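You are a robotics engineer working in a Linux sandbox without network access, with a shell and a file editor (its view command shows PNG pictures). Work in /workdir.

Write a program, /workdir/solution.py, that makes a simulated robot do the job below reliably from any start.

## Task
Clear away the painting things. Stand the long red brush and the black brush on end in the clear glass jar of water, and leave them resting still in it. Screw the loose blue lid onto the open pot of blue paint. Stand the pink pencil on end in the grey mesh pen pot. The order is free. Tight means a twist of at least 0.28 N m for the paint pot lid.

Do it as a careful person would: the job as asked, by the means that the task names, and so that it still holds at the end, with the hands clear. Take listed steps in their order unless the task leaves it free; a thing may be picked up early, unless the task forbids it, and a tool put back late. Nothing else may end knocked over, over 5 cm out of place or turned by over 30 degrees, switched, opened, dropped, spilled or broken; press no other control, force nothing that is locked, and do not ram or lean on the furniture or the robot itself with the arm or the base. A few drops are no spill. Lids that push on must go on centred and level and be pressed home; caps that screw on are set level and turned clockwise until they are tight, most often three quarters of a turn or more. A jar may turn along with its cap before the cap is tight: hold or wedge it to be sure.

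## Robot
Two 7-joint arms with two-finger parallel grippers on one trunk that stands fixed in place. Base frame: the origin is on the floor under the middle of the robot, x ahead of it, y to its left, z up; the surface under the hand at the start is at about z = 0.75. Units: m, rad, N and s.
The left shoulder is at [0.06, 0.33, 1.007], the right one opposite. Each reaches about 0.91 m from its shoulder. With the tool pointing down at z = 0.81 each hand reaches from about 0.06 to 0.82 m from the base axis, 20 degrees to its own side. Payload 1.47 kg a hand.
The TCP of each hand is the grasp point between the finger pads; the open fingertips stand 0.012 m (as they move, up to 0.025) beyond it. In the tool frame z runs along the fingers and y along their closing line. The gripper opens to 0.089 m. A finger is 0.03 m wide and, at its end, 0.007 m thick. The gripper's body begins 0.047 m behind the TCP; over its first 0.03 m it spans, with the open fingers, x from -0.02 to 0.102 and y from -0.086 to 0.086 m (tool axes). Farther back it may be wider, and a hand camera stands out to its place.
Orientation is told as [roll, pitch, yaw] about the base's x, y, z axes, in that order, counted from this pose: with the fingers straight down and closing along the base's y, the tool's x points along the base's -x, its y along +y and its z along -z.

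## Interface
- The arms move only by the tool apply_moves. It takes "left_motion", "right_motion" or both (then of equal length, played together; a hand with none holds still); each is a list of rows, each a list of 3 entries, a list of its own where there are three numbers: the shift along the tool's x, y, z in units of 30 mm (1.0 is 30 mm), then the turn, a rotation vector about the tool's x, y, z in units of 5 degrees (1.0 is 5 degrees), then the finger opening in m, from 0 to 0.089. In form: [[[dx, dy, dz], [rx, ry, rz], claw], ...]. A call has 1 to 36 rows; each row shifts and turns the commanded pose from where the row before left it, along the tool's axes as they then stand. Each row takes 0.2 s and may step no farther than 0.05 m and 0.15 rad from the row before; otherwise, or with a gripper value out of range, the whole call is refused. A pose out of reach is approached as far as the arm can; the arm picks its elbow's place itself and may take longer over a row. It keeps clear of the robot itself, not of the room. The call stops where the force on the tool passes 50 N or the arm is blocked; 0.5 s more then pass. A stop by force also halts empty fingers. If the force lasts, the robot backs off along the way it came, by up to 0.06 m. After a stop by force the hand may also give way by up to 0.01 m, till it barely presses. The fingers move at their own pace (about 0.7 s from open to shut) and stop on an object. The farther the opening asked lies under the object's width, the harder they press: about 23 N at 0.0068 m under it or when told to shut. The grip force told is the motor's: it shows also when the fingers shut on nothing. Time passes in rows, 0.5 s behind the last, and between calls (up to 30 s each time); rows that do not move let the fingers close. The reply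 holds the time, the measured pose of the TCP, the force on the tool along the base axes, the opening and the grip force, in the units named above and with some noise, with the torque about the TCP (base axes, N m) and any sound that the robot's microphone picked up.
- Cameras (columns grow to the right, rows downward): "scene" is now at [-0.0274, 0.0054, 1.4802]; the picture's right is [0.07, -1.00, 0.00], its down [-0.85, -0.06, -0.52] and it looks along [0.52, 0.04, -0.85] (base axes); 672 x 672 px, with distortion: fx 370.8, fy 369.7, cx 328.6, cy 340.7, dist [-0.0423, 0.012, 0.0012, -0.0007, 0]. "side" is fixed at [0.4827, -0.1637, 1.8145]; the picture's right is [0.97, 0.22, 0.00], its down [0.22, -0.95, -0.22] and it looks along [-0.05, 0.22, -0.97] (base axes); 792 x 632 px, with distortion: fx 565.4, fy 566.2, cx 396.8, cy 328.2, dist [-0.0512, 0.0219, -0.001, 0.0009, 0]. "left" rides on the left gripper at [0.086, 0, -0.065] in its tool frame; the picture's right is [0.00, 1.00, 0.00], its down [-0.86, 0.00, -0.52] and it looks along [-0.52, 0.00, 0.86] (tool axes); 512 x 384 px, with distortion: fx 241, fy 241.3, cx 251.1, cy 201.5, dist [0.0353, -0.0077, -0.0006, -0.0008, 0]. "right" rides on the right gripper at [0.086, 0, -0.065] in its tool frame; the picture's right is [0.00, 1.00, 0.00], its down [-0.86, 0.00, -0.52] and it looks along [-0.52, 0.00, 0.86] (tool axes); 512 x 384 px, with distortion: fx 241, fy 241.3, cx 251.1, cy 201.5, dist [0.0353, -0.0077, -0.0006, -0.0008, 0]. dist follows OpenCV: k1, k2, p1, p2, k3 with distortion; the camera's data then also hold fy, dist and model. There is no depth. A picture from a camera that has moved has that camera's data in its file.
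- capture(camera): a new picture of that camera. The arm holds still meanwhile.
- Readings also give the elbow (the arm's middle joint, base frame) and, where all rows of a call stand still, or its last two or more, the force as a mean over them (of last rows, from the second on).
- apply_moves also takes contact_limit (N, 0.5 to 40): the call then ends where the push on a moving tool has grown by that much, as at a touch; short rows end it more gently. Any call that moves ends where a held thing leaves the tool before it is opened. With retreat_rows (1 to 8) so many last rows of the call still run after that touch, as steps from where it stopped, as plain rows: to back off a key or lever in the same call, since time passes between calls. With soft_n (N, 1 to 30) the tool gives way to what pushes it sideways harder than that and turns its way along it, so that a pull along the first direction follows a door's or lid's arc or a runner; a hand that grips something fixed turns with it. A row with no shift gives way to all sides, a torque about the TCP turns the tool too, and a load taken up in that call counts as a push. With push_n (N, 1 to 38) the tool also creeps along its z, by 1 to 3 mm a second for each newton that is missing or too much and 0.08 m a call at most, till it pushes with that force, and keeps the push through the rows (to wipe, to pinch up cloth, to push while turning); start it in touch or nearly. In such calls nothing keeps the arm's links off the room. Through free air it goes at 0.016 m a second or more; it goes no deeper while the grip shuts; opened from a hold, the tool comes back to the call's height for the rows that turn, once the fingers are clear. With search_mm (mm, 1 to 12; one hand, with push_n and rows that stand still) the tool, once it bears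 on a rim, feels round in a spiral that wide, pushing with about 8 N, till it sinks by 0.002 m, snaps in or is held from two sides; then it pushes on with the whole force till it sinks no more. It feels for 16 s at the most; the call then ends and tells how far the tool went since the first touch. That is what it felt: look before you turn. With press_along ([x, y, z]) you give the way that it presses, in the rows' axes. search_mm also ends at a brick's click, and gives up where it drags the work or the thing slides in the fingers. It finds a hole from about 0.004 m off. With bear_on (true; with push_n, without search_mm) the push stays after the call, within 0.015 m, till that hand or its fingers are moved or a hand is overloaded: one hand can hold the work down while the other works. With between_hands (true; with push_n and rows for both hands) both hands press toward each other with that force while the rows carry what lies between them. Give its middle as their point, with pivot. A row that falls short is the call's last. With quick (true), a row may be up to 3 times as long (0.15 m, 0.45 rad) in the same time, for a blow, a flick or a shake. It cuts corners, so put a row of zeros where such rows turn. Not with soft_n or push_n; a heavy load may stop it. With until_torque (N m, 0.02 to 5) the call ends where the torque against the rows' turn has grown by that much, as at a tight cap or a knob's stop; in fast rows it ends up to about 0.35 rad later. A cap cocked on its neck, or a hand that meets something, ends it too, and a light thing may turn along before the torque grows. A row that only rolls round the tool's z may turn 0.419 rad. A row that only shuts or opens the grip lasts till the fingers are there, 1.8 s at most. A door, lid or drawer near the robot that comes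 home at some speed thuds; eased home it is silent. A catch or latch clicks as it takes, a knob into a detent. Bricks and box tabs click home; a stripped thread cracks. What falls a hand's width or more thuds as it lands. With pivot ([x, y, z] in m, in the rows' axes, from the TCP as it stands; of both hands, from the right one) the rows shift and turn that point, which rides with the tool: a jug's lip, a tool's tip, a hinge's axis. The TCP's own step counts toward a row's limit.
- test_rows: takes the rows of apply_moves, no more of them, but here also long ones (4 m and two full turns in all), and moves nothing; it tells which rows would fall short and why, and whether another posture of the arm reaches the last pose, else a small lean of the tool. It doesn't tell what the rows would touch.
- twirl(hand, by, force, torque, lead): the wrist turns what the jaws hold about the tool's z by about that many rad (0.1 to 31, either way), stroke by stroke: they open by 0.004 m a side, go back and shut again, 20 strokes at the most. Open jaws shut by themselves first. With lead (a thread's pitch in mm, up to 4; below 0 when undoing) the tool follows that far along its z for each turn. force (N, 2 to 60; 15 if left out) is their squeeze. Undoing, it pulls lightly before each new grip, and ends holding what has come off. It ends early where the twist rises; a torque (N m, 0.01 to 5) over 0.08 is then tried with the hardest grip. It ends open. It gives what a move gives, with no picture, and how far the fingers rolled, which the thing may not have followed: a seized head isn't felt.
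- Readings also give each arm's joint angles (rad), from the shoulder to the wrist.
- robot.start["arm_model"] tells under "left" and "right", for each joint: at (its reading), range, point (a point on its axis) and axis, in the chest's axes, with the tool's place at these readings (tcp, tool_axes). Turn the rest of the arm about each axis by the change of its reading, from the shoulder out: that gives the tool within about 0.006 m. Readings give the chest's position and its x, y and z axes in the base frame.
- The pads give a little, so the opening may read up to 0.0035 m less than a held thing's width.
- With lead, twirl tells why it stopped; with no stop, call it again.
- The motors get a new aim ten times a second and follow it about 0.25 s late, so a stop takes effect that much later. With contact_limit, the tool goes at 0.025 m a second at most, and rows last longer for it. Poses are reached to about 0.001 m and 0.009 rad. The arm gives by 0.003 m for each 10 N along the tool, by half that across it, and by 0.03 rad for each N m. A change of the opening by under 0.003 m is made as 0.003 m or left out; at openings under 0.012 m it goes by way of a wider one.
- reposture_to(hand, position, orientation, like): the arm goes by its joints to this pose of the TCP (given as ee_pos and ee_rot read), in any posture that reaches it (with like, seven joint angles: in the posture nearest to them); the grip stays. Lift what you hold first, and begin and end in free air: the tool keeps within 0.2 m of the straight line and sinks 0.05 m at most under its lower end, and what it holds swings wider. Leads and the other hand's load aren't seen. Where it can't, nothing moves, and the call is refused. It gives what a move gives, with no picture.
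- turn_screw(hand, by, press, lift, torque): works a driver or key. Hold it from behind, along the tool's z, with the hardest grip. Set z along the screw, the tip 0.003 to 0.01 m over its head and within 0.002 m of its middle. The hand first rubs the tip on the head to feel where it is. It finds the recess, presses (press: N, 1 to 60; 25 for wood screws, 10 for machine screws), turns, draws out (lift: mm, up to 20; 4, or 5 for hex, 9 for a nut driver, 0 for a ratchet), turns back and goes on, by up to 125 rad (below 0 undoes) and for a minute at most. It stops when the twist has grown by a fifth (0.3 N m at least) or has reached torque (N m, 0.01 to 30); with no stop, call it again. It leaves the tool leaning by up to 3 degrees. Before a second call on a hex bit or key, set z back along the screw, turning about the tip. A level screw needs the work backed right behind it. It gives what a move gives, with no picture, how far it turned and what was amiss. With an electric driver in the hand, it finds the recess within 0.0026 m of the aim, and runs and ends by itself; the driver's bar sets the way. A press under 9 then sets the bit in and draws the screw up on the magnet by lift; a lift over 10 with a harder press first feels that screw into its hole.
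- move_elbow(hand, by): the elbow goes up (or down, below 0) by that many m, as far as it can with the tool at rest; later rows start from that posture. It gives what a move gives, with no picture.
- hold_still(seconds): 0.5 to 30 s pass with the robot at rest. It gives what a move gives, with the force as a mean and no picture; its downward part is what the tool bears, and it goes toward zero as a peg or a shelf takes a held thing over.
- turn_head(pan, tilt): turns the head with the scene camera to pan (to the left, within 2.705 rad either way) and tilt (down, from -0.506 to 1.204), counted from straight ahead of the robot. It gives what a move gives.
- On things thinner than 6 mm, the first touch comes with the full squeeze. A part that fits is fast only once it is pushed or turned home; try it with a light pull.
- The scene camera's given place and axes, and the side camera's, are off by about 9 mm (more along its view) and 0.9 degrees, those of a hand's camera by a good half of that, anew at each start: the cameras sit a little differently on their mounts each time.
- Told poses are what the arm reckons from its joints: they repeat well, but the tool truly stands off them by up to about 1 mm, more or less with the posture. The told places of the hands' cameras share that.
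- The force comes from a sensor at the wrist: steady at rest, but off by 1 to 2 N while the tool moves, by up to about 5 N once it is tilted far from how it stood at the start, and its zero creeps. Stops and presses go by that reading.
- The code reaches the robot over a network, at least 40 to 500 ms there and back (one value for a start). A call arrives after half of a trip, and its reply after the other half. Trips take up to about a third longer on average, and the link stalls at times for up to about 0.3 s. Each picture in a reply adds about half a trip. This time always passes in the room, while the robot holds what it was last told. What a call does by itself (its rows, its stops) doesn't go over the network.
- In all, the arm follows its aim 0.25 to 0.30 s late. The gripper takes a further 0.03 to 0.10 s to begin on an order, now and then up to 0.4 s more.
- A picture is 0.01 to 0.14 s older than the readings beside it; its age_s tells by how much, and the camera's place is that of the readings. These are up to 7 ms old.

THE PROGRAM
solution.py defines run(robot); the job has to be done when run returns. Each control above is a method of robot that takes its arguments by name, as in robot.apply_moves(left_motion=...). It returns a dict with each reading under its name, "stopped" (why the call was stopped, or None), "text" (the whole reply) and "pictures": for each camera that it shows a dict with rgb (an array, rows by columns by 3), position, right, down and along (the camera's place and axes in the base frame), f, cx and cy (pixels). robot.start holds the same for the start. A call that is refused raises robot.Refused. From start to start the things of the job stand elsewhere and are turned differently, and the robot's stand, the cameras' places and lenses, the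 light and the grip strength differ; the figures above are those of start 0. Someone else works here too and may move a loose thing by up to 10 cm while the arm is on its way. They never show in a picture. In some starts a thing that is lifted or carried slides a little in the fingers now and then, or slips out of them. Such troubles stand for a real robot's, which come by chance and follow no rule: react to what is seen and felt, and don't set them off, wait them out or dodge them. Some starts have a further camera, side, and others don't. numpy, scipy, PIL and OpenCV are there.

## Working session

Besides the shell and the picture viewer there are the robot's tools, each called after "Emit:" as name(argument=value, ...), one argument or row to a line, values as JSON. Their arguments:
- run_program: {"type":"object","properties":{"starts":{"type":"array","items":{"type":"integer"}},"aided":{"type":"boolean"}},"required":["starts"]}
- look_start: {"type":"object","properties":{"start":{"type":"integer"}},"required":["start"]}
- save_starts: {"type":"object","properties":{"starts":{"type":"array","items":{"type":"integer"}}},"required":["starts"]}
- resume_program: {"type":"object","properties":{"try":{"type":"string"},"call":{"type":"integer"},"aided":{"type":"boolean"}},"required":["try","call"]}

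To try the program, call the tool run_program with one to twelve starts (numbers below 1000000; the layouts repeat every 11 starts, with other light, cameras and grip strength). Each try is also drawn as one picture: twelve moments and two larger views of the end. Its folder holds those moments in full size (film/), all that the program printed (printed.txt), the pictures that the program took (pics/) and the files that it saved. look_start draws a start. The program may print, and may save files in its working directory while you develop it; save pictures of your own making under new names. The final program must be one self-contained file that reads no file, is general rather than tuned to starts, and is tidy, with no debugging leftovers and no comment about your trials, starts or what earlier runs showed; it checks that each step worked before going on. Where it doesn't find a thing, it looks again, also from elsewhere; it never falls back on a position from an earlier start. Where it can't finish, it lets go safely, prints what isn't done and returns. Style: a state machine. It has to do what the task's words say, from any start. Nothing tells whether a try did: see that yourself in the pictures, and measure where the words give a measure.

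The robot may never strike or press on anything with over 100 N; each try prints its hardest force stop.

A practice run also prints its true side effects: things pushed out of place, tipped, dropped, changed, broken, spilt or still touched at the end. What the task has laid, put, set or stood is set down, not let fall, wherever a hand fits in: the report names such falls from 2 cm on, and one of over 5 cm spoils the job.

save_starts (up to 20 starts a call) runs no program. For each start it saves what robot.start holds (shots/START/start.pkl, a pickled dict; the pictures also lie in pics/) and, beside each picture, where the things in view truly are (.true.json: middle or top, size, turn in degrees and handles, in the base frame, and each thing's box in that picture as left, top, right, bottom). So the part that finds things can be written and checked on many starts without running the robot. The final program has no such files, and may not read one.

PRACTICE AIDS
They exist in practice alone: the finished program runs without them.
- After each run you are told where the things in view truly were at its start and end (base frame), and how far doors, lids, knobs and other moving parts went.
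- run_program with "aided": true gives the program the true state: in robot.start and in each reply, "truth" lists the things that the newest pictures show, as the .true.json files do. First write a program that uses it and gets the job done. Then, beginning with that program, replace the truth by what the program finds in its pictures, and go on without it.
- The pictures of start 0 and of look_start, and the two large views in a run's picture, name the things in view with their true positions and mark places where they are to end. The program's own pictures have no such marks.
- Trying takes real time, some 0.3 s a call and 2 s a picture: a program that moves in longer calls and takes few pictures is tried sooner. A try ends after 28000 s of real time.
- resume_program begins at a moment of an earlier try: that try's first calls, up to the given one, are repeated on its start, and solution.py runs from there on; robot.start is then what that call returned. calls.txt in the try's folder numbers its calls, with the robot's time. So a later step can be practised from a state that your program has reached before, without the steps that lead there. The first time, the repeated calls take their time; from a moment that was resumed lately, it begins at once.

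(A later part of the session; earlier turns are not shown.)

View /workdir/v/a.png

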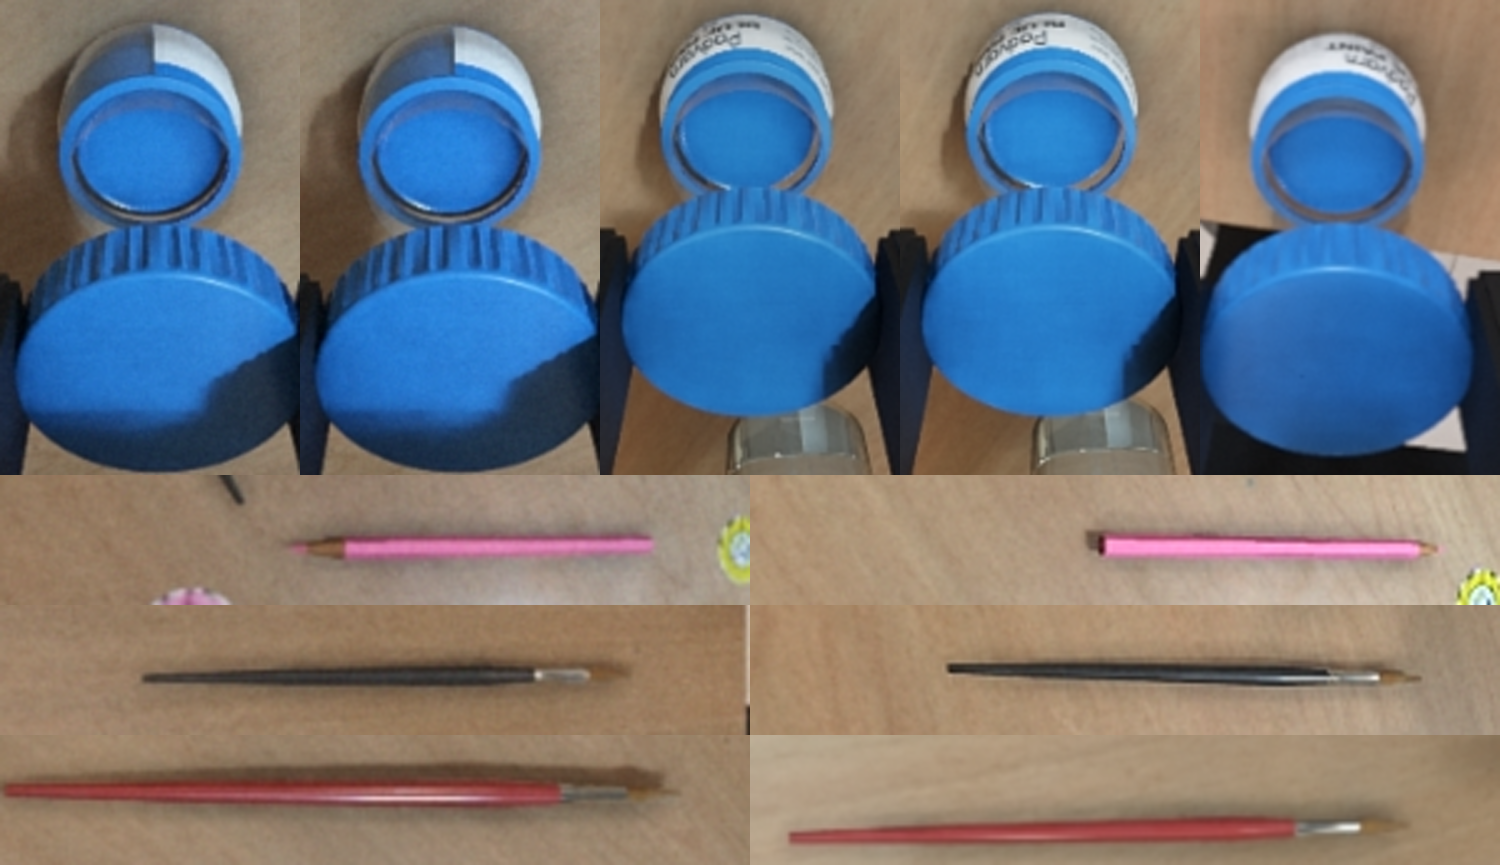

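```bash
cd /workdir; ls; cat build.sh; wc -l src/*.py exp/*.py
```

```text
__pycache__
build.sh
cam.py
data.py
exp
mk.sh
mock
mock.py
mockall.sh
mont.py
pics
runs
shots
show.py
solution.py
src
start0
tools_truth.py
v
#!/bin/bash
# ./build.sh [exp modules...]
f="src/*.py"; for e in "$@"; do f="$f exp/$e.py"; done
cat $f > solution.py
python3 -m py_compile solution.py && wc -l solution.py
  206 src/10_geometry.py
  153 src/20_robot.py
  221 src/30_scene.py
   49 src/40_view.py
  107 src/60_eyes.py
   77 src/70_handling.py
  235 src/75_lid.py
  149 src/80_sticks.py
  143 src/90_machine.py
   12 exp/common.py
   17 exp/e1.py
    7 exp/e10.py
   19 exp/e2.py
   20 exp/e3.py
   52 exp/e4.py
   41 exp/e5.py
   45 exp/e6.py
   44 exp/e7.py
   46 exp/e8.py
   46 exp/e9.py
   52 exp/lib.py
   51 exp/stub.py
   54 exp/trace.py
 1846 total
```

```bash
cd /workdir; cat src/00* src/10_geometry.py src/20_robot.py
```

```text
"""Clears away the painting things: the lid is screwed onto the paint pot, the pencil
is stood in the pen pot and both brushes are stood, bristles down, in the jar."""
import enum
import functools
import itertools
import math
from collections import Counter, namedtuple

import cv2
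import numpy as np
from scipy.optimize import least_squares
from scipy.spatial import cKDTree
from scipy.spatial.transform import Rotation

# ---------------------------------------------------------------------------- geometry

HANDS = ("left", "right")
OTHER = {"left": "right", "right": "left"}
UP = np.array([0.0, 0.0, 1.0])
TOOL_DOWN = np.diag([-1.0, 1.0, -1.0])
TABLE = 0.75
WIDE_OPEN = 0.089
rad = math.radians


def unit(v):
    v = np.asarray(v, float)
    return v / np.linalg.norm(v, axis=-1, keepdims=True)


def heading(angle):
    return np.array([math.cos(angle), math.sin(angle), 0.0])


def around(step, first=0):
    """Angles all the way round, from degrees."""
    return np.radians(np.arange(first, first + 360, step))


def ring(centre, radius, count):
    angles = around(360 / count)
    return centre + radius * np.column_stack([np.cos(angles), np.sin(angles), np.zeros(count)])


def rotation(vector):
    return Rotation.from_rotvec(vector).as_matrix()


def rotation_vector(matrix):
    return Rotation.from_matrix(matrix).as_rotvec()


def tool_axes(z, x):
    """The orientation with the fingers along z and the camera towards x."""
    z = unit(z)
    x = unit(x - np.dot(x, z) * z)
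    return np.column_stack([x, np.cross(z, x), z])


def at_height(xy, height):
    return np.array([xy[0], xy[1], TABLE + height])


def segment_distance(points, a, b):
    along = np.clip((points - a) @ (b - a) / np.dot(b - a, b - a), 0.0, 1.0)
    return np.linalg.norm(points - a - along[..., None] * (b - a), axis=-1)


class Pose(namedtuple("Pose", "p R")):
    """A place and the axes there, as the columns of R."""

    def world(self, local):
        return self.p + np.asarray(local) @ self.R.T

    def local(self, world):
        return (np.asarray(world) - self.p) @ self.R

    def shifted(self, by):
        return Pose(self.p + by, self.R)

    def turned(self, vector, about):
        turn = rotation(vector)
        return Pose(about + turn @ (self.p - about), turn @ self.R)

    def backed(self, by):
        return self.shifted(-by * self.R[:, 2])

    def gap(self, goal):
        return np.linalg.norm(goal.p - self.p), np.linalg.norm(rotation_vector(self.R.T @ goal.R))


def subdivide(poses, step, turn):
    """The poses with others put in between, no farther apart than step and turn."""
    path = [poses[0]]
    for a, b in zip(poses, poses[1:]):
        shift, turning = b.p - a.p, rotation_vector(a.R.T @ b.R)
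        count = max(1, math.ceil(np.linalg.norm(shift) / step), math.ceil(np.linalg.norm(turning) / turn))
        shares = np.arange(1, count + 1)[:, None] / count
        path += map(Pose, a.p + shares * shift, a.R @ rotation(shares * turning))
    return path


# --------------------------------------------------------------------- the robot's shape

FINGER_HALF_WIDTH = 0.016
LINK_BALLS, CAMERA_BALLS = 10, 6
CAMERA_PLACE = np.array([0.086, 0.0, -0.065])
CAMERA_AXES = np.column_stack([[0, 1, 0], unit([-0.857, 0, -0.515]), unit([-0.515, 0, 0.857])])


def fingertip(opening):
    """How far the fingertips stand beyond the TCP; the fingers swing on links."""
    return math.sqrt(0.055 ** 2 - (opening / 2 - 0.009) ** 2) - 0.0304


def balls(xs, ys, zs, radius):
    return [(x, y, z, radius) for x in xs for y in ys for z in zs]


def ball_chain(a, b, radius, count):
    return [(*point, radius) for point in np.linspace(a, b, count)]


@functools.lru_cache(maxsize=None)
def hand_balls(opening):
    """The hand as balls (x, y, z, radius) in the tool frame."""
    tip, half = fingertip(opening), opening / 2
    across = np.linspace(-0.0125, 0.0125, 4)
    shape = []
    for side in (-1, 1):
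        knuckle = (0.0, side * (0.047 + 0.35 * opening), -0.038 - 0.34 * opening)
        shape += balls(across, [side * (half + 0.0035)], [tip - 0.0035, tip - 0.009], 0.0035)
        shape += balls([-0.0095, 0, 0.0095], [side * (half + 0.0065)],
                       tip - np.array([0.017, 0.026, 0.035]), 0.0065)
        shape += balls([-0.006, 0.006], [side * (half + 0.008)], [tip - 0.047, tip - 0.06], 0.009)
        shape += ball_chain((0, side * (half + 0.012), tip - 0.046), knuckle, 0.008, 5)
        shape += ball_chain(knuckle, (0, side * 0.04, -0.085), 0.009, 4)
        shape += balls([-0.011, 0.011], side * np.array([0.009, 0.026, 0.043]), [-0.056], 0.01)
    for z, radius, reach in ((-0.07, 0.023, 0.029), (-0.09, 0.028, 0.023), (-0.115, 0.033, 0.016)):
        shape += balls([0], [-reach, 0, reach], [z], radius)
    shape += balls([0], [0], np.linspace(-0.145, -0.27, 6), 0.042)
    shape += [(0, 0.045, -0.165, 0.014)]
    shape += balls([-0.05], [-0.01, 0.01], [-0.087, -0.1, -0.113], 0.009)
    shape += ball_chain((0.035, 0, -0.12), (0.08, 0, -0.088), 0.008, 5)
    shape += [(0.093, 0, -0.077, 0.021)]
    return np.array(shape)


def place_balls(shape, p, R):
    """Balls of the tool frame in the base frame, for one pose or for many."""
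    centres = np.asarray(p)[..., None, :] + shape[:, :3] @ np.swapaxes(R, -1, -2)
    radii = np.broadcast_to(shape[:, 3:], centres.shape[:-1] + (1,))
    return np.concatenate([centres, radii], axis=-1)


class Kinematics:
    """One arm's joints. All methods work on many postures (rows of seven angles) at once."""

    def __init__(self, model, chest):
        self.zero = np.array(model["at"])
        self.low, self.high = np.array(model["range"]).T
        self.points = chest.world(model["point"])
        self.axes = unit(np.array(model["axis"]) @ chest.R.T)
        self.tool = Pose(chest.world(model["tcp"]), chest.R @ np.array(model["tool_axes"]).T)
        self.shoulder = self.points[0]

    def forward(self, postures):
        """Each joint's point and axis, and the tool's place and axes."""
        count = len(postures)
        turn, shift = np.tile(np.eye(3), (count, 1, 1)), np.zeros((count, 3))
        points, axes = np.empty((count, 7, 3)), np.empty((count, 7, 3))
        for j, (point, axis) in enumerate(zip(self.points, self.axes)):
            points[:, j], axes[:, j] = turn @ point + shift, turn @ axis
            angle = (postures[:, j] - self.zero[j])[:, None, None]
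            cross = np.cross(np.eye(3), axis)
            turn = turn @ (np.eye(3) + np.sin(angle) * cross + (1 - np.cos(angle)) * (cross @ cross))
            shift = points[:, j] - turn @ point
        return points, axes, turn @ self.tool.p + shift, turn @ self.tool.R

    def solve(self, p, R, postures, rounds):
        """Postures near the given ones that reach the poses, and which of them do."""
        for _ in range(rounds + 1):
            solved = postures
            points, axes, tcp, tool = self.forward(postures)
            error = np.hstack([p - tcp, 0.3 * rotation_vector(R @ np.swapaxes(tool, 1, 2))])
            slopes = np.concatenate([np.cross(axes, tcp[:, None] - points), 0.3 * axes], axis=2)
            normal = np.swapaxes(slopes, 1, 2) @ slopes + 2e-4 * np.eye(6)
            step = (slopes @ np.linalg.solve(normal, error[..., None]))[..., 0]
            step /= np.maximum(1.0, np.abs(step).max(axis=1, keepdims=True) / 0.6)
            postures = np.clip(postures + step, self.low, self.high)
        return solved, np.linalg.norm(error, axis=1) < 0.002

    def limit_margin(self, postures):
        return np.minimum(postures - self.low, self.high - postures).min(axis=-1)

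    @staticmethod
    def link_balls(points, axes):
        """The upper arm, the forearm and the wrist as balls."""
        shoulder, elbow, wrist = points[:, 1], points[:, 3], points[:, 5]
        forearm = wrist + axes[:, 4] * np.sum((elbow - wrist) * axes[:, 4], axis=1, keepdims=True)
        parts = [(shoulder + (elbow - shoulder) * s, 0.085) for s in (0.35, 0.7, 1.0)]
        parts += [(forearm + (wrist - forearm) * s, 0.068) for s in np.linspace(0, 0.8, 5)]
        parts += [(wrist + axes[:, 5] * s, 0.052) for s in (-0.035, 0.035)]
        return np.stack([np.column_stack([c, np.full(len(c), r)]) for c, r in parts], axis=1)


# ------------------------------------------------------------------------------- motion


class Setback(Exception):
    """A step did not go as planned; the state machine looks again and goes on from there."""


Load = namedtuple("Load", "name place balls")


class Arm:
    """Commands one arm and keeps its commanded pose, its finger opening and its load."""

    def __init__(self, body, name):
        start = body.readings
        self.body, self.robot, self.name = body, body.robot, name
        chest = Pose(np.array(start["chest position"]), np.array(start["chest axes"]).T)
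        self.kinematics = Kinematics(start["arm_model"][name], chest)
        self.side = np.sign(self.kinematics.shoulder[1])
        self.aim = self.pose
        self.claw = WIDE_OPEN
        self.load = None

    def read(self, key):
        return np.array(self.body.readings[f"{self.name}_{key}"])

    @property
    def pose(self):
        turn = Rotation.from_euler("xyz", self.read("ee_rot")).as_matrix()
        return Pose(self.read("ee_pos"), turn @ TOOL_DOWN)

    @property
    def posture(self):
        return self.read("joint angles")

    @property
    def opening(self):
        return float(self.read("opening"))

    def shape(self, opening=None):
        """The hand and what it holds, as balls in the tool frame."""
        hand = hand_balls(round(self.opening if opening is None else opening, 3))
        return hand if self.load is None else np.vstack([hand, self.load.balls])

    def holds(self):
        """Whether something stands between the fingers and keeps them from closing."""
        return self.opening > self.claw + 0.003

    def balls(self):
        """The whole arm as it stands, as balls in the base frame."""
        points, axes, _, _ = self.kinematics.forward(self.posture[None])
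        return np.vstack([Kinematics.link_balls(points, axes)[0], place_balls(self.shape(), *self.pose)])

    def twist_about(self, point):
        """The torque on the tool about the upright line through the point."""
        return (self.read("ft_torque") + np.cross(self.pose.p - point, self.read("contact_force")))[2]

    def _rows(self, path):
        return [[(a.local(b.p) / 0.03).tolist(), (rotation_vector(a.R.T @ b.R) / rad(5)).tolist(), self.claw]
                for a, b in zip(path, path[1:])]

    def _play(self, rows, **options):
        return self.body.note(self.robot.apply_moves(**{f"{self.name}_motion": rows}, **options))

    def reaches(self, *poses):
        rows = self._rows(subdivide([self.aim, *poses], 0.1, 0.4))
        return "fall short" not in self.robot.test_rows(**{f"{self.name}_motion": rows})["text"]

    def move(self, *poses, step=0.035, turn=0.13, **options):
        """Goes through the poses in straight lines. Returns why it stopped early, or None."""
        path = subdivide([self.aim, *poses], step, turn)
        for first in range(0, len(path) - 1, 36):
            part = path[first:first + 37]
            stopped = self._play(self._rows(part), **options)["stopped"]
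            distance, angle = self.pose.gap(part[-1])
            on_course = distance < 0.004 and angle < 0.05
            self.aim = part[-1] if on_course and not stopped and "push_n" not in options else self.pose
            if stopped:
                return stopped
            if not on_course and "push_n" not in options:
                return "fell short"
        return None

    def go(self, *poses, **options):
        """Like move, for a way that has to be free."""
        stopped = self.move(*poses, **options)
        if stopped == "fell short" and self.pose.gap(poses[-1])[0] < 0.015:
            stopped = self.move(poses[-1], **options)
        if stopped:
            raise Setback(f"the {self.name} arm was stopped: {stopped}")

    def settle(self, pose):
        """Goes to the pose and takes out what the arm is left short of it."""
        self.go(pose)
        for _ in range(3):
            error = pose.p - self.pose.p
            if np.linalg.norm(error[:2]) < 0.0002:
                break
            self.go(self.aim.shifted(error))

    def feel(self, *poses, step=0.002, force=2.0):
        """Goes slowly through the poses. Returns whether it touched something on the way."""
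        return self.move(*poses, step=step, contact_limit=force) not in (None, "fell short")

    def set_fingers(self, opening):
        self.claw = float(np.clip(opening, 0.0, WIDE_OPEN))
        self._play([[[0, 0, 0], [0, 0, 0], self.claw]] * 2)
        if self.pose.gap(self.aim)[0] > 0.003:
            self.aim = self.pose
        return self.opening

    def release(self, opening):
        self.load = None
        self.set_fingers(opening)

    def swing(self, posture, pose=None, halvings=2):
        """Goes by its joints to the posture, in parts if need be. Returns False if the robot refuses."""
        if pose is None:
            _, _, p, R = self.kinematics.forward(posture[None])
            pose = Pose(p[0], R[0])
        angles = Rotation.from_matrix(pose.R @ TOOL_DOWN).as_euler("xyz")
        try:
            reply = self.robot.reposture_to(hand=self.name, position=pose.p.tolist(),
                                            orientation=angles.tolist(), like=posture.tolist())
        except self.robot.Refused:
            return (halvings > 0 and self.swing((self.posture + posture) / 2, None, halvings - 1)
                    and self.swing(posture, pose, halvings - 1))
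        self.body.note(reply)
        distance, angle = self.pose.gap(pose)
        self.aim = pose if distance < 0.003 and angle < 0.03 else self.pose
        if reply["stopped"]:
            raise Setback(f"the {self.name} arm was stopped: {reply['stopped']}")
        return True


class Body:
    """The robot: its two arms and its newest readings."""

    def __init__(self, robot):
        self.robot, self.readings = robot, robot.start
        self.arms = {name: Arm(self, name) for name in HANDS}

    def note(self, reply):
        self.readings = reply
        return reply

    def other(self, arm):
        return self.arms[OTHER[arm.name]]

    def rest(self, seconds=0.5):
        self.note(self.robot.hold_still(seconds=seconds))

cat: 'src/00*': No such file or directory
```

```bash
cd /workdir; cat src/30_scene.py src/40_view.py src/60_eyes.py
```

```text
# ------------------------------------------------------------------------ what is where

Round = namedtuple("Round", "radius height bore floor")
ROUNDS = {
    "jar": Round(0.033, 0.088, 0.029, 0.004),
    "pen pot": Round(0.040, 0.098, 0.037, 0.004),
    "open pot": Round(0.026, 0.050, 0.0, 0.0),
    "closed pot": Round(0.026, 0.056, 0.0, 0.0),
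    "lid": Round(0.024, 0.012, 0.0, 0.0),
}
Slender = namedtuple("Slender", "length radius grips vessel")
STICKS = {
    "pencil": Slender(0.150, 0.0035, (0.132, 0.126), "pen pot"),
    "black brush": Slender(0.180, 0.0036, (0.116, 0.124, 0.110), "jar"),
    "red brush": Slender(0.225, 0.0046, (0.126, 0.138, 0.116), "jar"),
}
CLUTTER_HEIGHT = 0.035


class Stick(namedtuple("Stick", "foot top")):
    """A brush or pencil by its two ends. The foot of a brush is the tip of its bristles."""

    @property
    def direction(self):
        return unit(self.top - self.foot)

    @property
    def middle(self):
        return (self.foot + self.top) / 2

    def point(self, from_foot):
        return self.foot + np.multiply.outer(from_foot, self.direction)

    @property
    def stands(self):
        return self.direction[2] > 0.6

    def reversed(self):
        return Stick(self.top, self.foot)

    def balls(self, radius):
        return np.array(ball_chain(self.foot, self.top, radius, 30))


def cylinder_distance(points, xy, radius, top):
    outward = np.hypot(points[..., 0] - xy[0], points[..., 1] - xy[1]) - radius
    upward = points[..., 2] - top
    return np.hypot(np.maximum(outward, 0), np.maximum(upward, 0)) + np.minimum(np.maximum(outward, upward), 0)


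class Scene:
    """The things of the job as last seen, and everything else that the arms must keep off."""

    def __init__(self):
        self.rounds = {}
        self.sticks = {}
        self.clutter = None

    def clearance(self, balls, ignore=()):
        """The least gap between the balls (last two axes) and whatever is not ignored."""
        points = balls[..., :3]
        gaps = [cylinder_distance(points, (-0.03, 0.0), 0.08, 1.6)]
        if "table" not in ignore:
            gaps.append(points[..., 2] - TABLE)
        gaps += [cylinder_distance(points, xy, ROUNDS[name].radius, TABLE + ROUNDS[name].height)
                 for name, xy in self.rounds.items() if name not in ignore]
        gaps += [segment_distance(points, *stick) - STICKS[name].radius
                 for name, stick in self.sticks.items() if name not in ignore]
        return (np.min(gaps, axis=0) - balls[..., 3]).min(axis=-1)

    def clutter_gap(self, balls):
        """Like clearance, to whatever on the table is not bare wood and no thing of the job."""
        above = np.maximum(balls[..., 2] - TABLE - CLUTTER_HEIGHT, 0)
        return (np.hypot(self.clutter.distance(balls), above) - balls[..., 3]).min(axis=-1)

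    def tightness(self, shape, poses, least, wanted, ignore=()):
        """The cost of moving the balls through the poses: infinite with a gap under the least."""
        path = subdivide(poses, 0.015, 0.12)
        balls = place_balls(shape, np.array([a.p for a in path]), np.array([a.R for a in path]))
        gap = self.clearance(balls, ignore).min()
        if gap < least:
            return math.inf
        return squeeze(gap, wanted) + 0.5 * squeeze(max(self.clutter_gap(balls).min(), 0.0), 0.012)


def squeeze(gap, wanted):
    """The cost of passing nearer to something than wanted."""
    return 3.0 * np.maximum(0.0, 1.0 - gap / wanted) ** 2


def gap_between(balls, others):
    """The least gap between the balls (last two axes) and one set of others."""
    gaps = np.full(balls.shape[:-1], np.inf)
    for radius in np.unique(others[:, 3]):
        near, _ = cKDTree(others[others[:, 3] == radius, :3]).query(balls[..., :3], distance_upper_bound=0.3)
        gaps = np.minimum(gaps, near - radius)
    return (gaps - balls[..., 3]).min(axis=-1)


# ----------------------------------------------------------------------------- planning

Route = namedtuple("Route", "cost poses detail")
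Plan = namedtuple("Plan", "cost arm route postures")
USUAL_POSTURE = np.array([0.4, 0.2, -0.2, 1.9, 0.0, 1.0, 0.0])
POSTURE_SPREAD = np.array([0.7, 0.5, 0.7, 0.4, 1.1, 0.6, 1.8])


class Planner:
    """Chooses among routes (tool poses joined by straight lines) and travels to their start."""

    def __init__(self, body, scene):
        self.body, self.scene = body, scene
        self.random = np.random.default_rng(0)

    def plans(self, arm, routes, most=48, tries=14):
        """The routes that the arm can follow, the best first, each with its postures."""
        routes = sorted((route for route in routes if route.cost < math.inf), key=lambda route: route.cost)
        for first in range(0, len(routes), most):
            found = self._follow(arm, routes[first:first + most], tries)
            if found:
                return found
        return []

    def _follow(self, arm, routes, tries):
        kinematics = arm.kinematics
        count = len(routes) * tries
        postures = USUAL_POSTURE + self.random.normal(size=(count, 7)) * POSTURE_SPREAD
        postures[::tries] = arm.posture
        postures = np.clip(postures, kinematics.low + 0.1, kinematics.high - 0.1)
        alive, strain, passed = np.ones(count, bool), np.zeros(count), []
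        for k in range(len(routes[0].poses)):
            p = np.repeat([route.poses[k].p for route in routes], tries, axis=0)
            R = np.repeat([route.poses[k].R for route in routes], tries, axis=0)
            before = postures
            postures, reached = kinematics.solve(p, R, postures, 8 if k else 25)
            points, axes, _, _ = kinematics.forward(postures)
            room = self.scene.clearance(kinematics.link_balls(points, axes))
            margin = kinematics.limit_margin(postures)
            alive &= reached & (margin > 0.12) & (room > 0.012) & (postures[:, 3] > 0.52)
            alive &= (postures[:, 3] < 2.85) & (points[:, 3, 2] > TABLE + 0.25)
            if k:
                alive &= np.abs(postures - before).max(axis=1) < 1.2
            strain = np.maximum(strain, 2.0 * np.maximum(0, 0.5 - margin) + 15 * np.maximum(0, 0.06 - room)
                                + 3.0 * (1.32 - points[:, 3, 2]) + 0.12 * np.abs(postures[:, 2])
                                + 1.5 * np.maximum(0, 0.12 - arm.side * points[:, 3, 1])
                                + 0.8 * np.maximum(0, np.abs(postures[:, 3] - 1.8) - 0.6)
                                + 0.6 * np.maximum(0, np.abs(postures[:, 4]) - 1.5))
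            passed.append(postures)
        passed = np.stack(passed, axis=1)
        cost = strain + 0.03 * np.abs(passed[:, 0] - arm.posture).sum(axis=1)
        cost = np.where(alive, cost, np.inf).reshape(len(routes), tries)
        found = [Plan(route.cost + cost[i].min(), arm, route, passed[i * tries + cost[i].argmin()])
                 for i, route in enumerate(routes) if np.isfinite(cost[i].min())]
        return sorted(found, key=lambda plan: plan.cost)

    def arm_balls(self, arm, postures, opening=None):
        points, axes, p, R = arm.kinematics.forward(postures)
        return np.concatenate([Kinematics.link_balls(points, axes), place_balls(arm.shape(opening), p, R)], axis=1)

    def room(self, arm, postures):
        """How far the whole arm keeps from the scene, the other arm and its own base."""
        balls = self.arm_balls(arm, postures)
        room = np.minimum(self.scene.clearance(balls), gap_between(balls, self.body.other(arm).balls()))
        far_end = balls[:, 7:]
        for each in self.body.arms.values():
            base = cylinder_distance(far_end, each.kinematics.shoulder, 0.075, each.kinematics.shoulder[2] + 0.07)
            room = np.minimum(room, (base - far_end[..., 3]).min(axis=1))
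        reach = (np.hypot(balls[..., 0] - 0.2, 0.8 * balls[..., 1]) + balls[..., 3]).max(axis=1)
        return np.minimum(room, 0.8 - reach)

    def _leg_is_free(self, arm, a, b):
        postures = np.linspace(a, b, 3 + int(np.abs(b - a).max() / 0.05))
        room = self.room(arm, postures)
        steps = np.arange(len(room))
        wanted = np.minimum(0.04, np.minimum(room[0] + 0.004 * steps, room[-1] + 0.004 * steps[::-1]) - 0.006)
        return bool(np.all(room >= wanted))

    def _raised(self, arm, posture, by):
        _, _, p, R = arm.kinematics.forward(posture[None])
        raised, reached = arm.kinematics.solve(p + by * UP, R, posture[None], 12)
        return [raised[0]] if reached[0] else []

    def _ways(self, arm, goal):
        start = arm.posture
        yield [goal]
        for by in (0.07, 0.15):
            out, into = self._raised(arm, start, by), self._raised(arm, goal, by)
            yield from (out + [goal], into + [goal], out + into + [goal])
        kinematics = arm.kinematics
        for spread in np.linspace(0.15, 0.7, 40):
            via = (start + goal) / 2 + self.random.normal(size=7) * spread
            via[1] -= 0.3
            via = np.clip(via, kinematics.low + 0.15, kinematics.high - 0.15)
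            if self.room(arm, via[None])[0] > 0.05:
                yield from ([via, goal], out + [via] + into + [goal])

    def travel(self, plan):
        """Takes the arm to the start of the plan's route. Returns False if no way is free."""
        arm, goal = plan.arm, plan.postures[0]
        if self.room(arm, goal[None])[0] < 0.008:
            return False
        for way in self._ways(arm, goal):
            if all(self._leg_is_free(arm, a, b) for a, b in zip([arm.posture] + way, way)):
                return all(arm.swing(via) for via in way[:-1]) and arm.swing(goal, plan.route.poses[0])
        return False

    def begin(self, plans, what):
        """Travels to the start of the best plan that the robot agrees to, and returns that plan."""
        for plan in plans[:6]:
            if self.travel(plan) and (len(plan.route.poses) < 2 or plan.arm.reaches(*plan.route.poses[1:])):
                return plan
        raise Setback(f"found no way to {what}")

    def park(self, arm):
        """Puts the arm out of the way, high at its own side."""
        place = np.array([0.34, 0.50 * arm.side, TABLE + 0.33])
        if np.linalg.norm(arm.pose.p - place) > 0.01:
            routes = [Route(0.0, [Pose(place, tool_axes(-UP, heading(rad(a))))], None) for a in range(0, 360, 45)]
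            self.begin(self.plans(arm, routes), f"park the {arm.name} arm")


# ----------------------------------------------------------------------------- pictures

Sighting = namedtuple("Sighting", "score place")


class View:
    """A picture from a hand's camera, with the parts that the robot itself hides."""

    def __init__(self, picture, correction, robot_balls):
        self.rgb = np.asarray(picture["rgb"])
        self.focal = np.array([picture["f"], picture.get("fy", picture["f"])])
        self.centre = np.array([picture["cx"], picture["cy"]])
        self.distortion = np.array(picture.get("dist", np.zeros(5)), float)
        axes = np.column_stack([picture["right"], picture["down"], picture["along"]])
        self.told = Pose(np.array(picture["position"]), Rotation.from_matrix(axes).as_matrix())
        self.correct(correction)
        self.robot_balls = robot_balls

    def correct(self, correction):
        """Shifts and turns the camera from its told place to where it truly sits."""
        self.camera = Pose(self.told.world(correction[:3]), self.told.R @ rotation(correction[3:]))

    def project(self, points):
        local = self.camera.local(points)
        flat = np.clip(local[..., :2] / np.maximum(local[..., 2:], 1e-3), -1.6, 1.6)
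        x, y = flat[..., 0], flat[..., 1]
        k1, k2, p1, p2, k3 = self.distortion
        r2 = x * x + y * y
        radial = 1 + r2 * (k1 + r2 * (k2 + r2 * k3))
        bent = np.stack([x * radial + 2 * p1 * x * y + p2 * (r2 + 2 * x * x),
                         y * radial + p1 * (r2 + 2 * y * y) + 2 * p2 * x * y], axis=-1)
        return bent * self.focal + self.centre


def hidden(eye, points, balls):
    """Which of the points lie behind one of the balls, seen from the eye."""
    rays, centres = points - eye, balls[:, :3] - eye
    along = np.clip(rays @ centres.T / np.sum(rays * rays, axis=1, keepdims=True), 0.0, 1.0)
    return np.any(np.linalg.norm(along[..., None] * rays[:, None] - centres, axis=-1) < balls[:, 3], axis=1)


def viewpoint(target, distance, elevation, azimuth, roll):
    """The tool pose from which the camera has the target a little above its picture's middle."""
    along = -(math.cos(elevation) * heading(azimuth) + math.sin(elevation) * UP)
    camera = tool_axes(along, heading(azimuth + math.pi / 2)) @ rotation([0, 0, roll]) @ rotation([rad(-7), 0, 0])
    R = camera @ CAMERA_AXES.T
    return Pose(target - distance * along - R @ CAMERA_PLACE, R)


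# ------------------------------------------------------------------------------ looking

SURVEY_ROUNDS = (
    ((0.55, 0.28), (0.56, 0.04), (0.56, -0.08), (0.53, -0.33)),
    ((0.47, 0.44), (0.66, 0.20), (0.45, 0.10), (0.45, -0.16), (0.66, -0.22), (0.47, -0.48)),
)
CALIBRATION_POSES = (
    (0, 0.000, 0.000, 0.155), (45, 0.055, 0.070, 0.155), (90, 0.000, 0.000, 0.270),
    (135, 0.055, -0.070, 0.155), (180, 0.000, 0.000, 0.155),
)
SAFE_HEIGHT = 0.14


class Eyes:
    """Takes pictures with the hands' cameras and keeps the scene up to date from them."""

    def __init__(self, body, scene, planner):
        self.body, self.scene, self.planner = body, scene, planner
        self.corrections = {}

    def take(self, arm):
        picture = self.body.robot.capture(camera=arm.name)["pictures"][arm.name]
        own = place_balls(hand_balls(round(arm.opening, 3)), *arm.pose)[:-CAMERA_BALLS]
        other = self.body.other(arm)
        others = other.balls()[:None if other.load is None else -len(other.load.balls)]
        return View(picture, self.corrections.get(arm.name, np.zeros(6)), np.vstack([own, others]))

    def look_down(self, arm, spot, height=0.39):
        self.planner.park(self.body.other(arm))
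        routes = [Route(0.02 * (90 - elevation), [viewpoint(at_height(spot, 0), height, rad(elevation), math.pi, roll)], None)
                  for elevation in (90, 78) for roll in around(45)]
        self.planner.begin(self.planner.plans(arm, routes), "look down at the table")
        return self.take(arm)

    def look_across(self, arm, vessel, sticks=(), across=None, keep_off=None):
        """Takes the camera to where it sees the vessel and the sticks over it from the side."""
        kind, xy = ROUNDS[vessel], self.scene.rounds[vessel]
        points = np.vstack([ring(at_height(xy, kind.height), kind.radius, 6), at_height(xy, 0.0),
                            *[stick.point(np.linspace(0.0, 0.08, 4)) for stick in sticks]])
        in_the_way = np.vstack([self.body.other(arm).balls()[:LINK_BALLS + len(hand_balls(0.0))]]
                               + [ball_chain(at_height(place, 0.02), at_height(place, ROUNDS[name].height - 0.02),
                                             ROUNDS[name].radius, 3)
                                  for name, place in self.scene.rounds.items() if name != vessel])
        routes = []
        for distance, elevation, azimuth, roll in itertools.product((0.25, 0.32, 0.40), (38, 50), around(15), around(90)):
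            pose = viewpoint(at_height(xy, kind.height), distance, rad(elevation), azimuth, roll)
            hand = place_balls(hand_balls(WIDE_OPEN), *pose)
            if self.scene.clearance(hand) < 0.03 or (keep_off is not None and gap_between(hand, keep_off) < 0.04):
                continue
            unseen = hidden(pose.world(CAMERA_PLACE), points, np.vstack([in_the_way, hand[:-CAMERA_BALLS]])).mean()
            askew = 0.0 if across is None else 1.0 - abs(heading(azimuth) @ across)
            routes.append(Route(8 * unseen + 2.5 * askew + 4 * distance + 0.015 * elevation, [pose], None))
        plans = [plan for plan in self.planner.plans(arm, routes, most=120, tries=8) if keep_off is None
                 or gap_between(self.planner.arm_balls(arm, plan.postures)[0], keep_off) > 0.04]
        self.planner.begin(plans, f"look at the {vessel}")
        return self.take(arm)

    def calibrate(self, arm):
        """Finds how the camera sits on its mount, from pictures of the lid from several sides."""
        spots = [spot for spots in SURVEY_ROUNDS for spot in spots if spot[1] * arm.side > -0.1]
        for spot in sorted(spots, key=lambda spot: abs(spot[1])):
            lid = find_round(self.look_down(arm, spot), "lid")
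            if lid:
                break
        else:
            raise Setback("the lid is nowhere to be seen")
        target, routes = at_height(lid.place, 0.0), []
        inward = unit(np.cross(UP, (arm.kinematics.shoulder - target) * (1, 1, 0)))
        for lean, first in itertools.product(np.radians([0, 18, 36]), around(15)):
            poses = []
            for turn, *offset in CALIBRATION_POSES:
                R = rotation(lean * inward) @ tool_axes(-UP, heading(first - rad(turn)))
                pose = Pose(target - R @ offset, R)
                lowest = min(z - radius for *_, z, radius in place_balls(hand_balls(WIDE_OPEN), *pose)) - TABLE
                poses.append(pose.backed(max(0.0, SAFE_HEIGHT - lowest) / math.cos(lean)))
            routes.append(Route(2 * lean, poses, None))
        plan = self.planner.begin(self.planner.plans(arm, routes, most=72), "look at the lid")
        views = []
        for pose in plan.route.poses:
            arm.go(pose)
            views.append(self.take(arm))
        correction = fit_mount(views, lid.place)
        if correction is None:
            raise Setback("the pictures of the lid do not agree")
        self.corrections[arm.name] = correction

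    def survey(self):
        """Looks the table over, from more places if a thing is missing, and sets up the scene anew."""
        views = []
        for spots in SURVEY_ROUNDS:
            views += [self.look_down(self.body.arms["left" if spot[1] > 0 else "right"], spot) for spot in spots]
            self.scene.rounds, self.scene.sticks = read_scene(views)
            if len(self.scene.sticks) == len(STICKS) and len(self.scene.rounds) + ("closed pot" in self.scene.rounds) == 4:
                break
        self.scene.clutter = Clutter(views, self.scene)

    def refresh(self, view, needed):
        """Follows the loose things in view to where they are now. The needed one must be seen."""
        for things, finder in ((self.scene.rounds, follow_round), (self.scene.sticks, follow_stick)):
            for name, place in things.items():
                seen = finder(view, name, place, name == needed)
                if seen:
                    things[name] = seen.place
                elif name == needed:
                    raise Setback(f"the {name} is not where it was")
```

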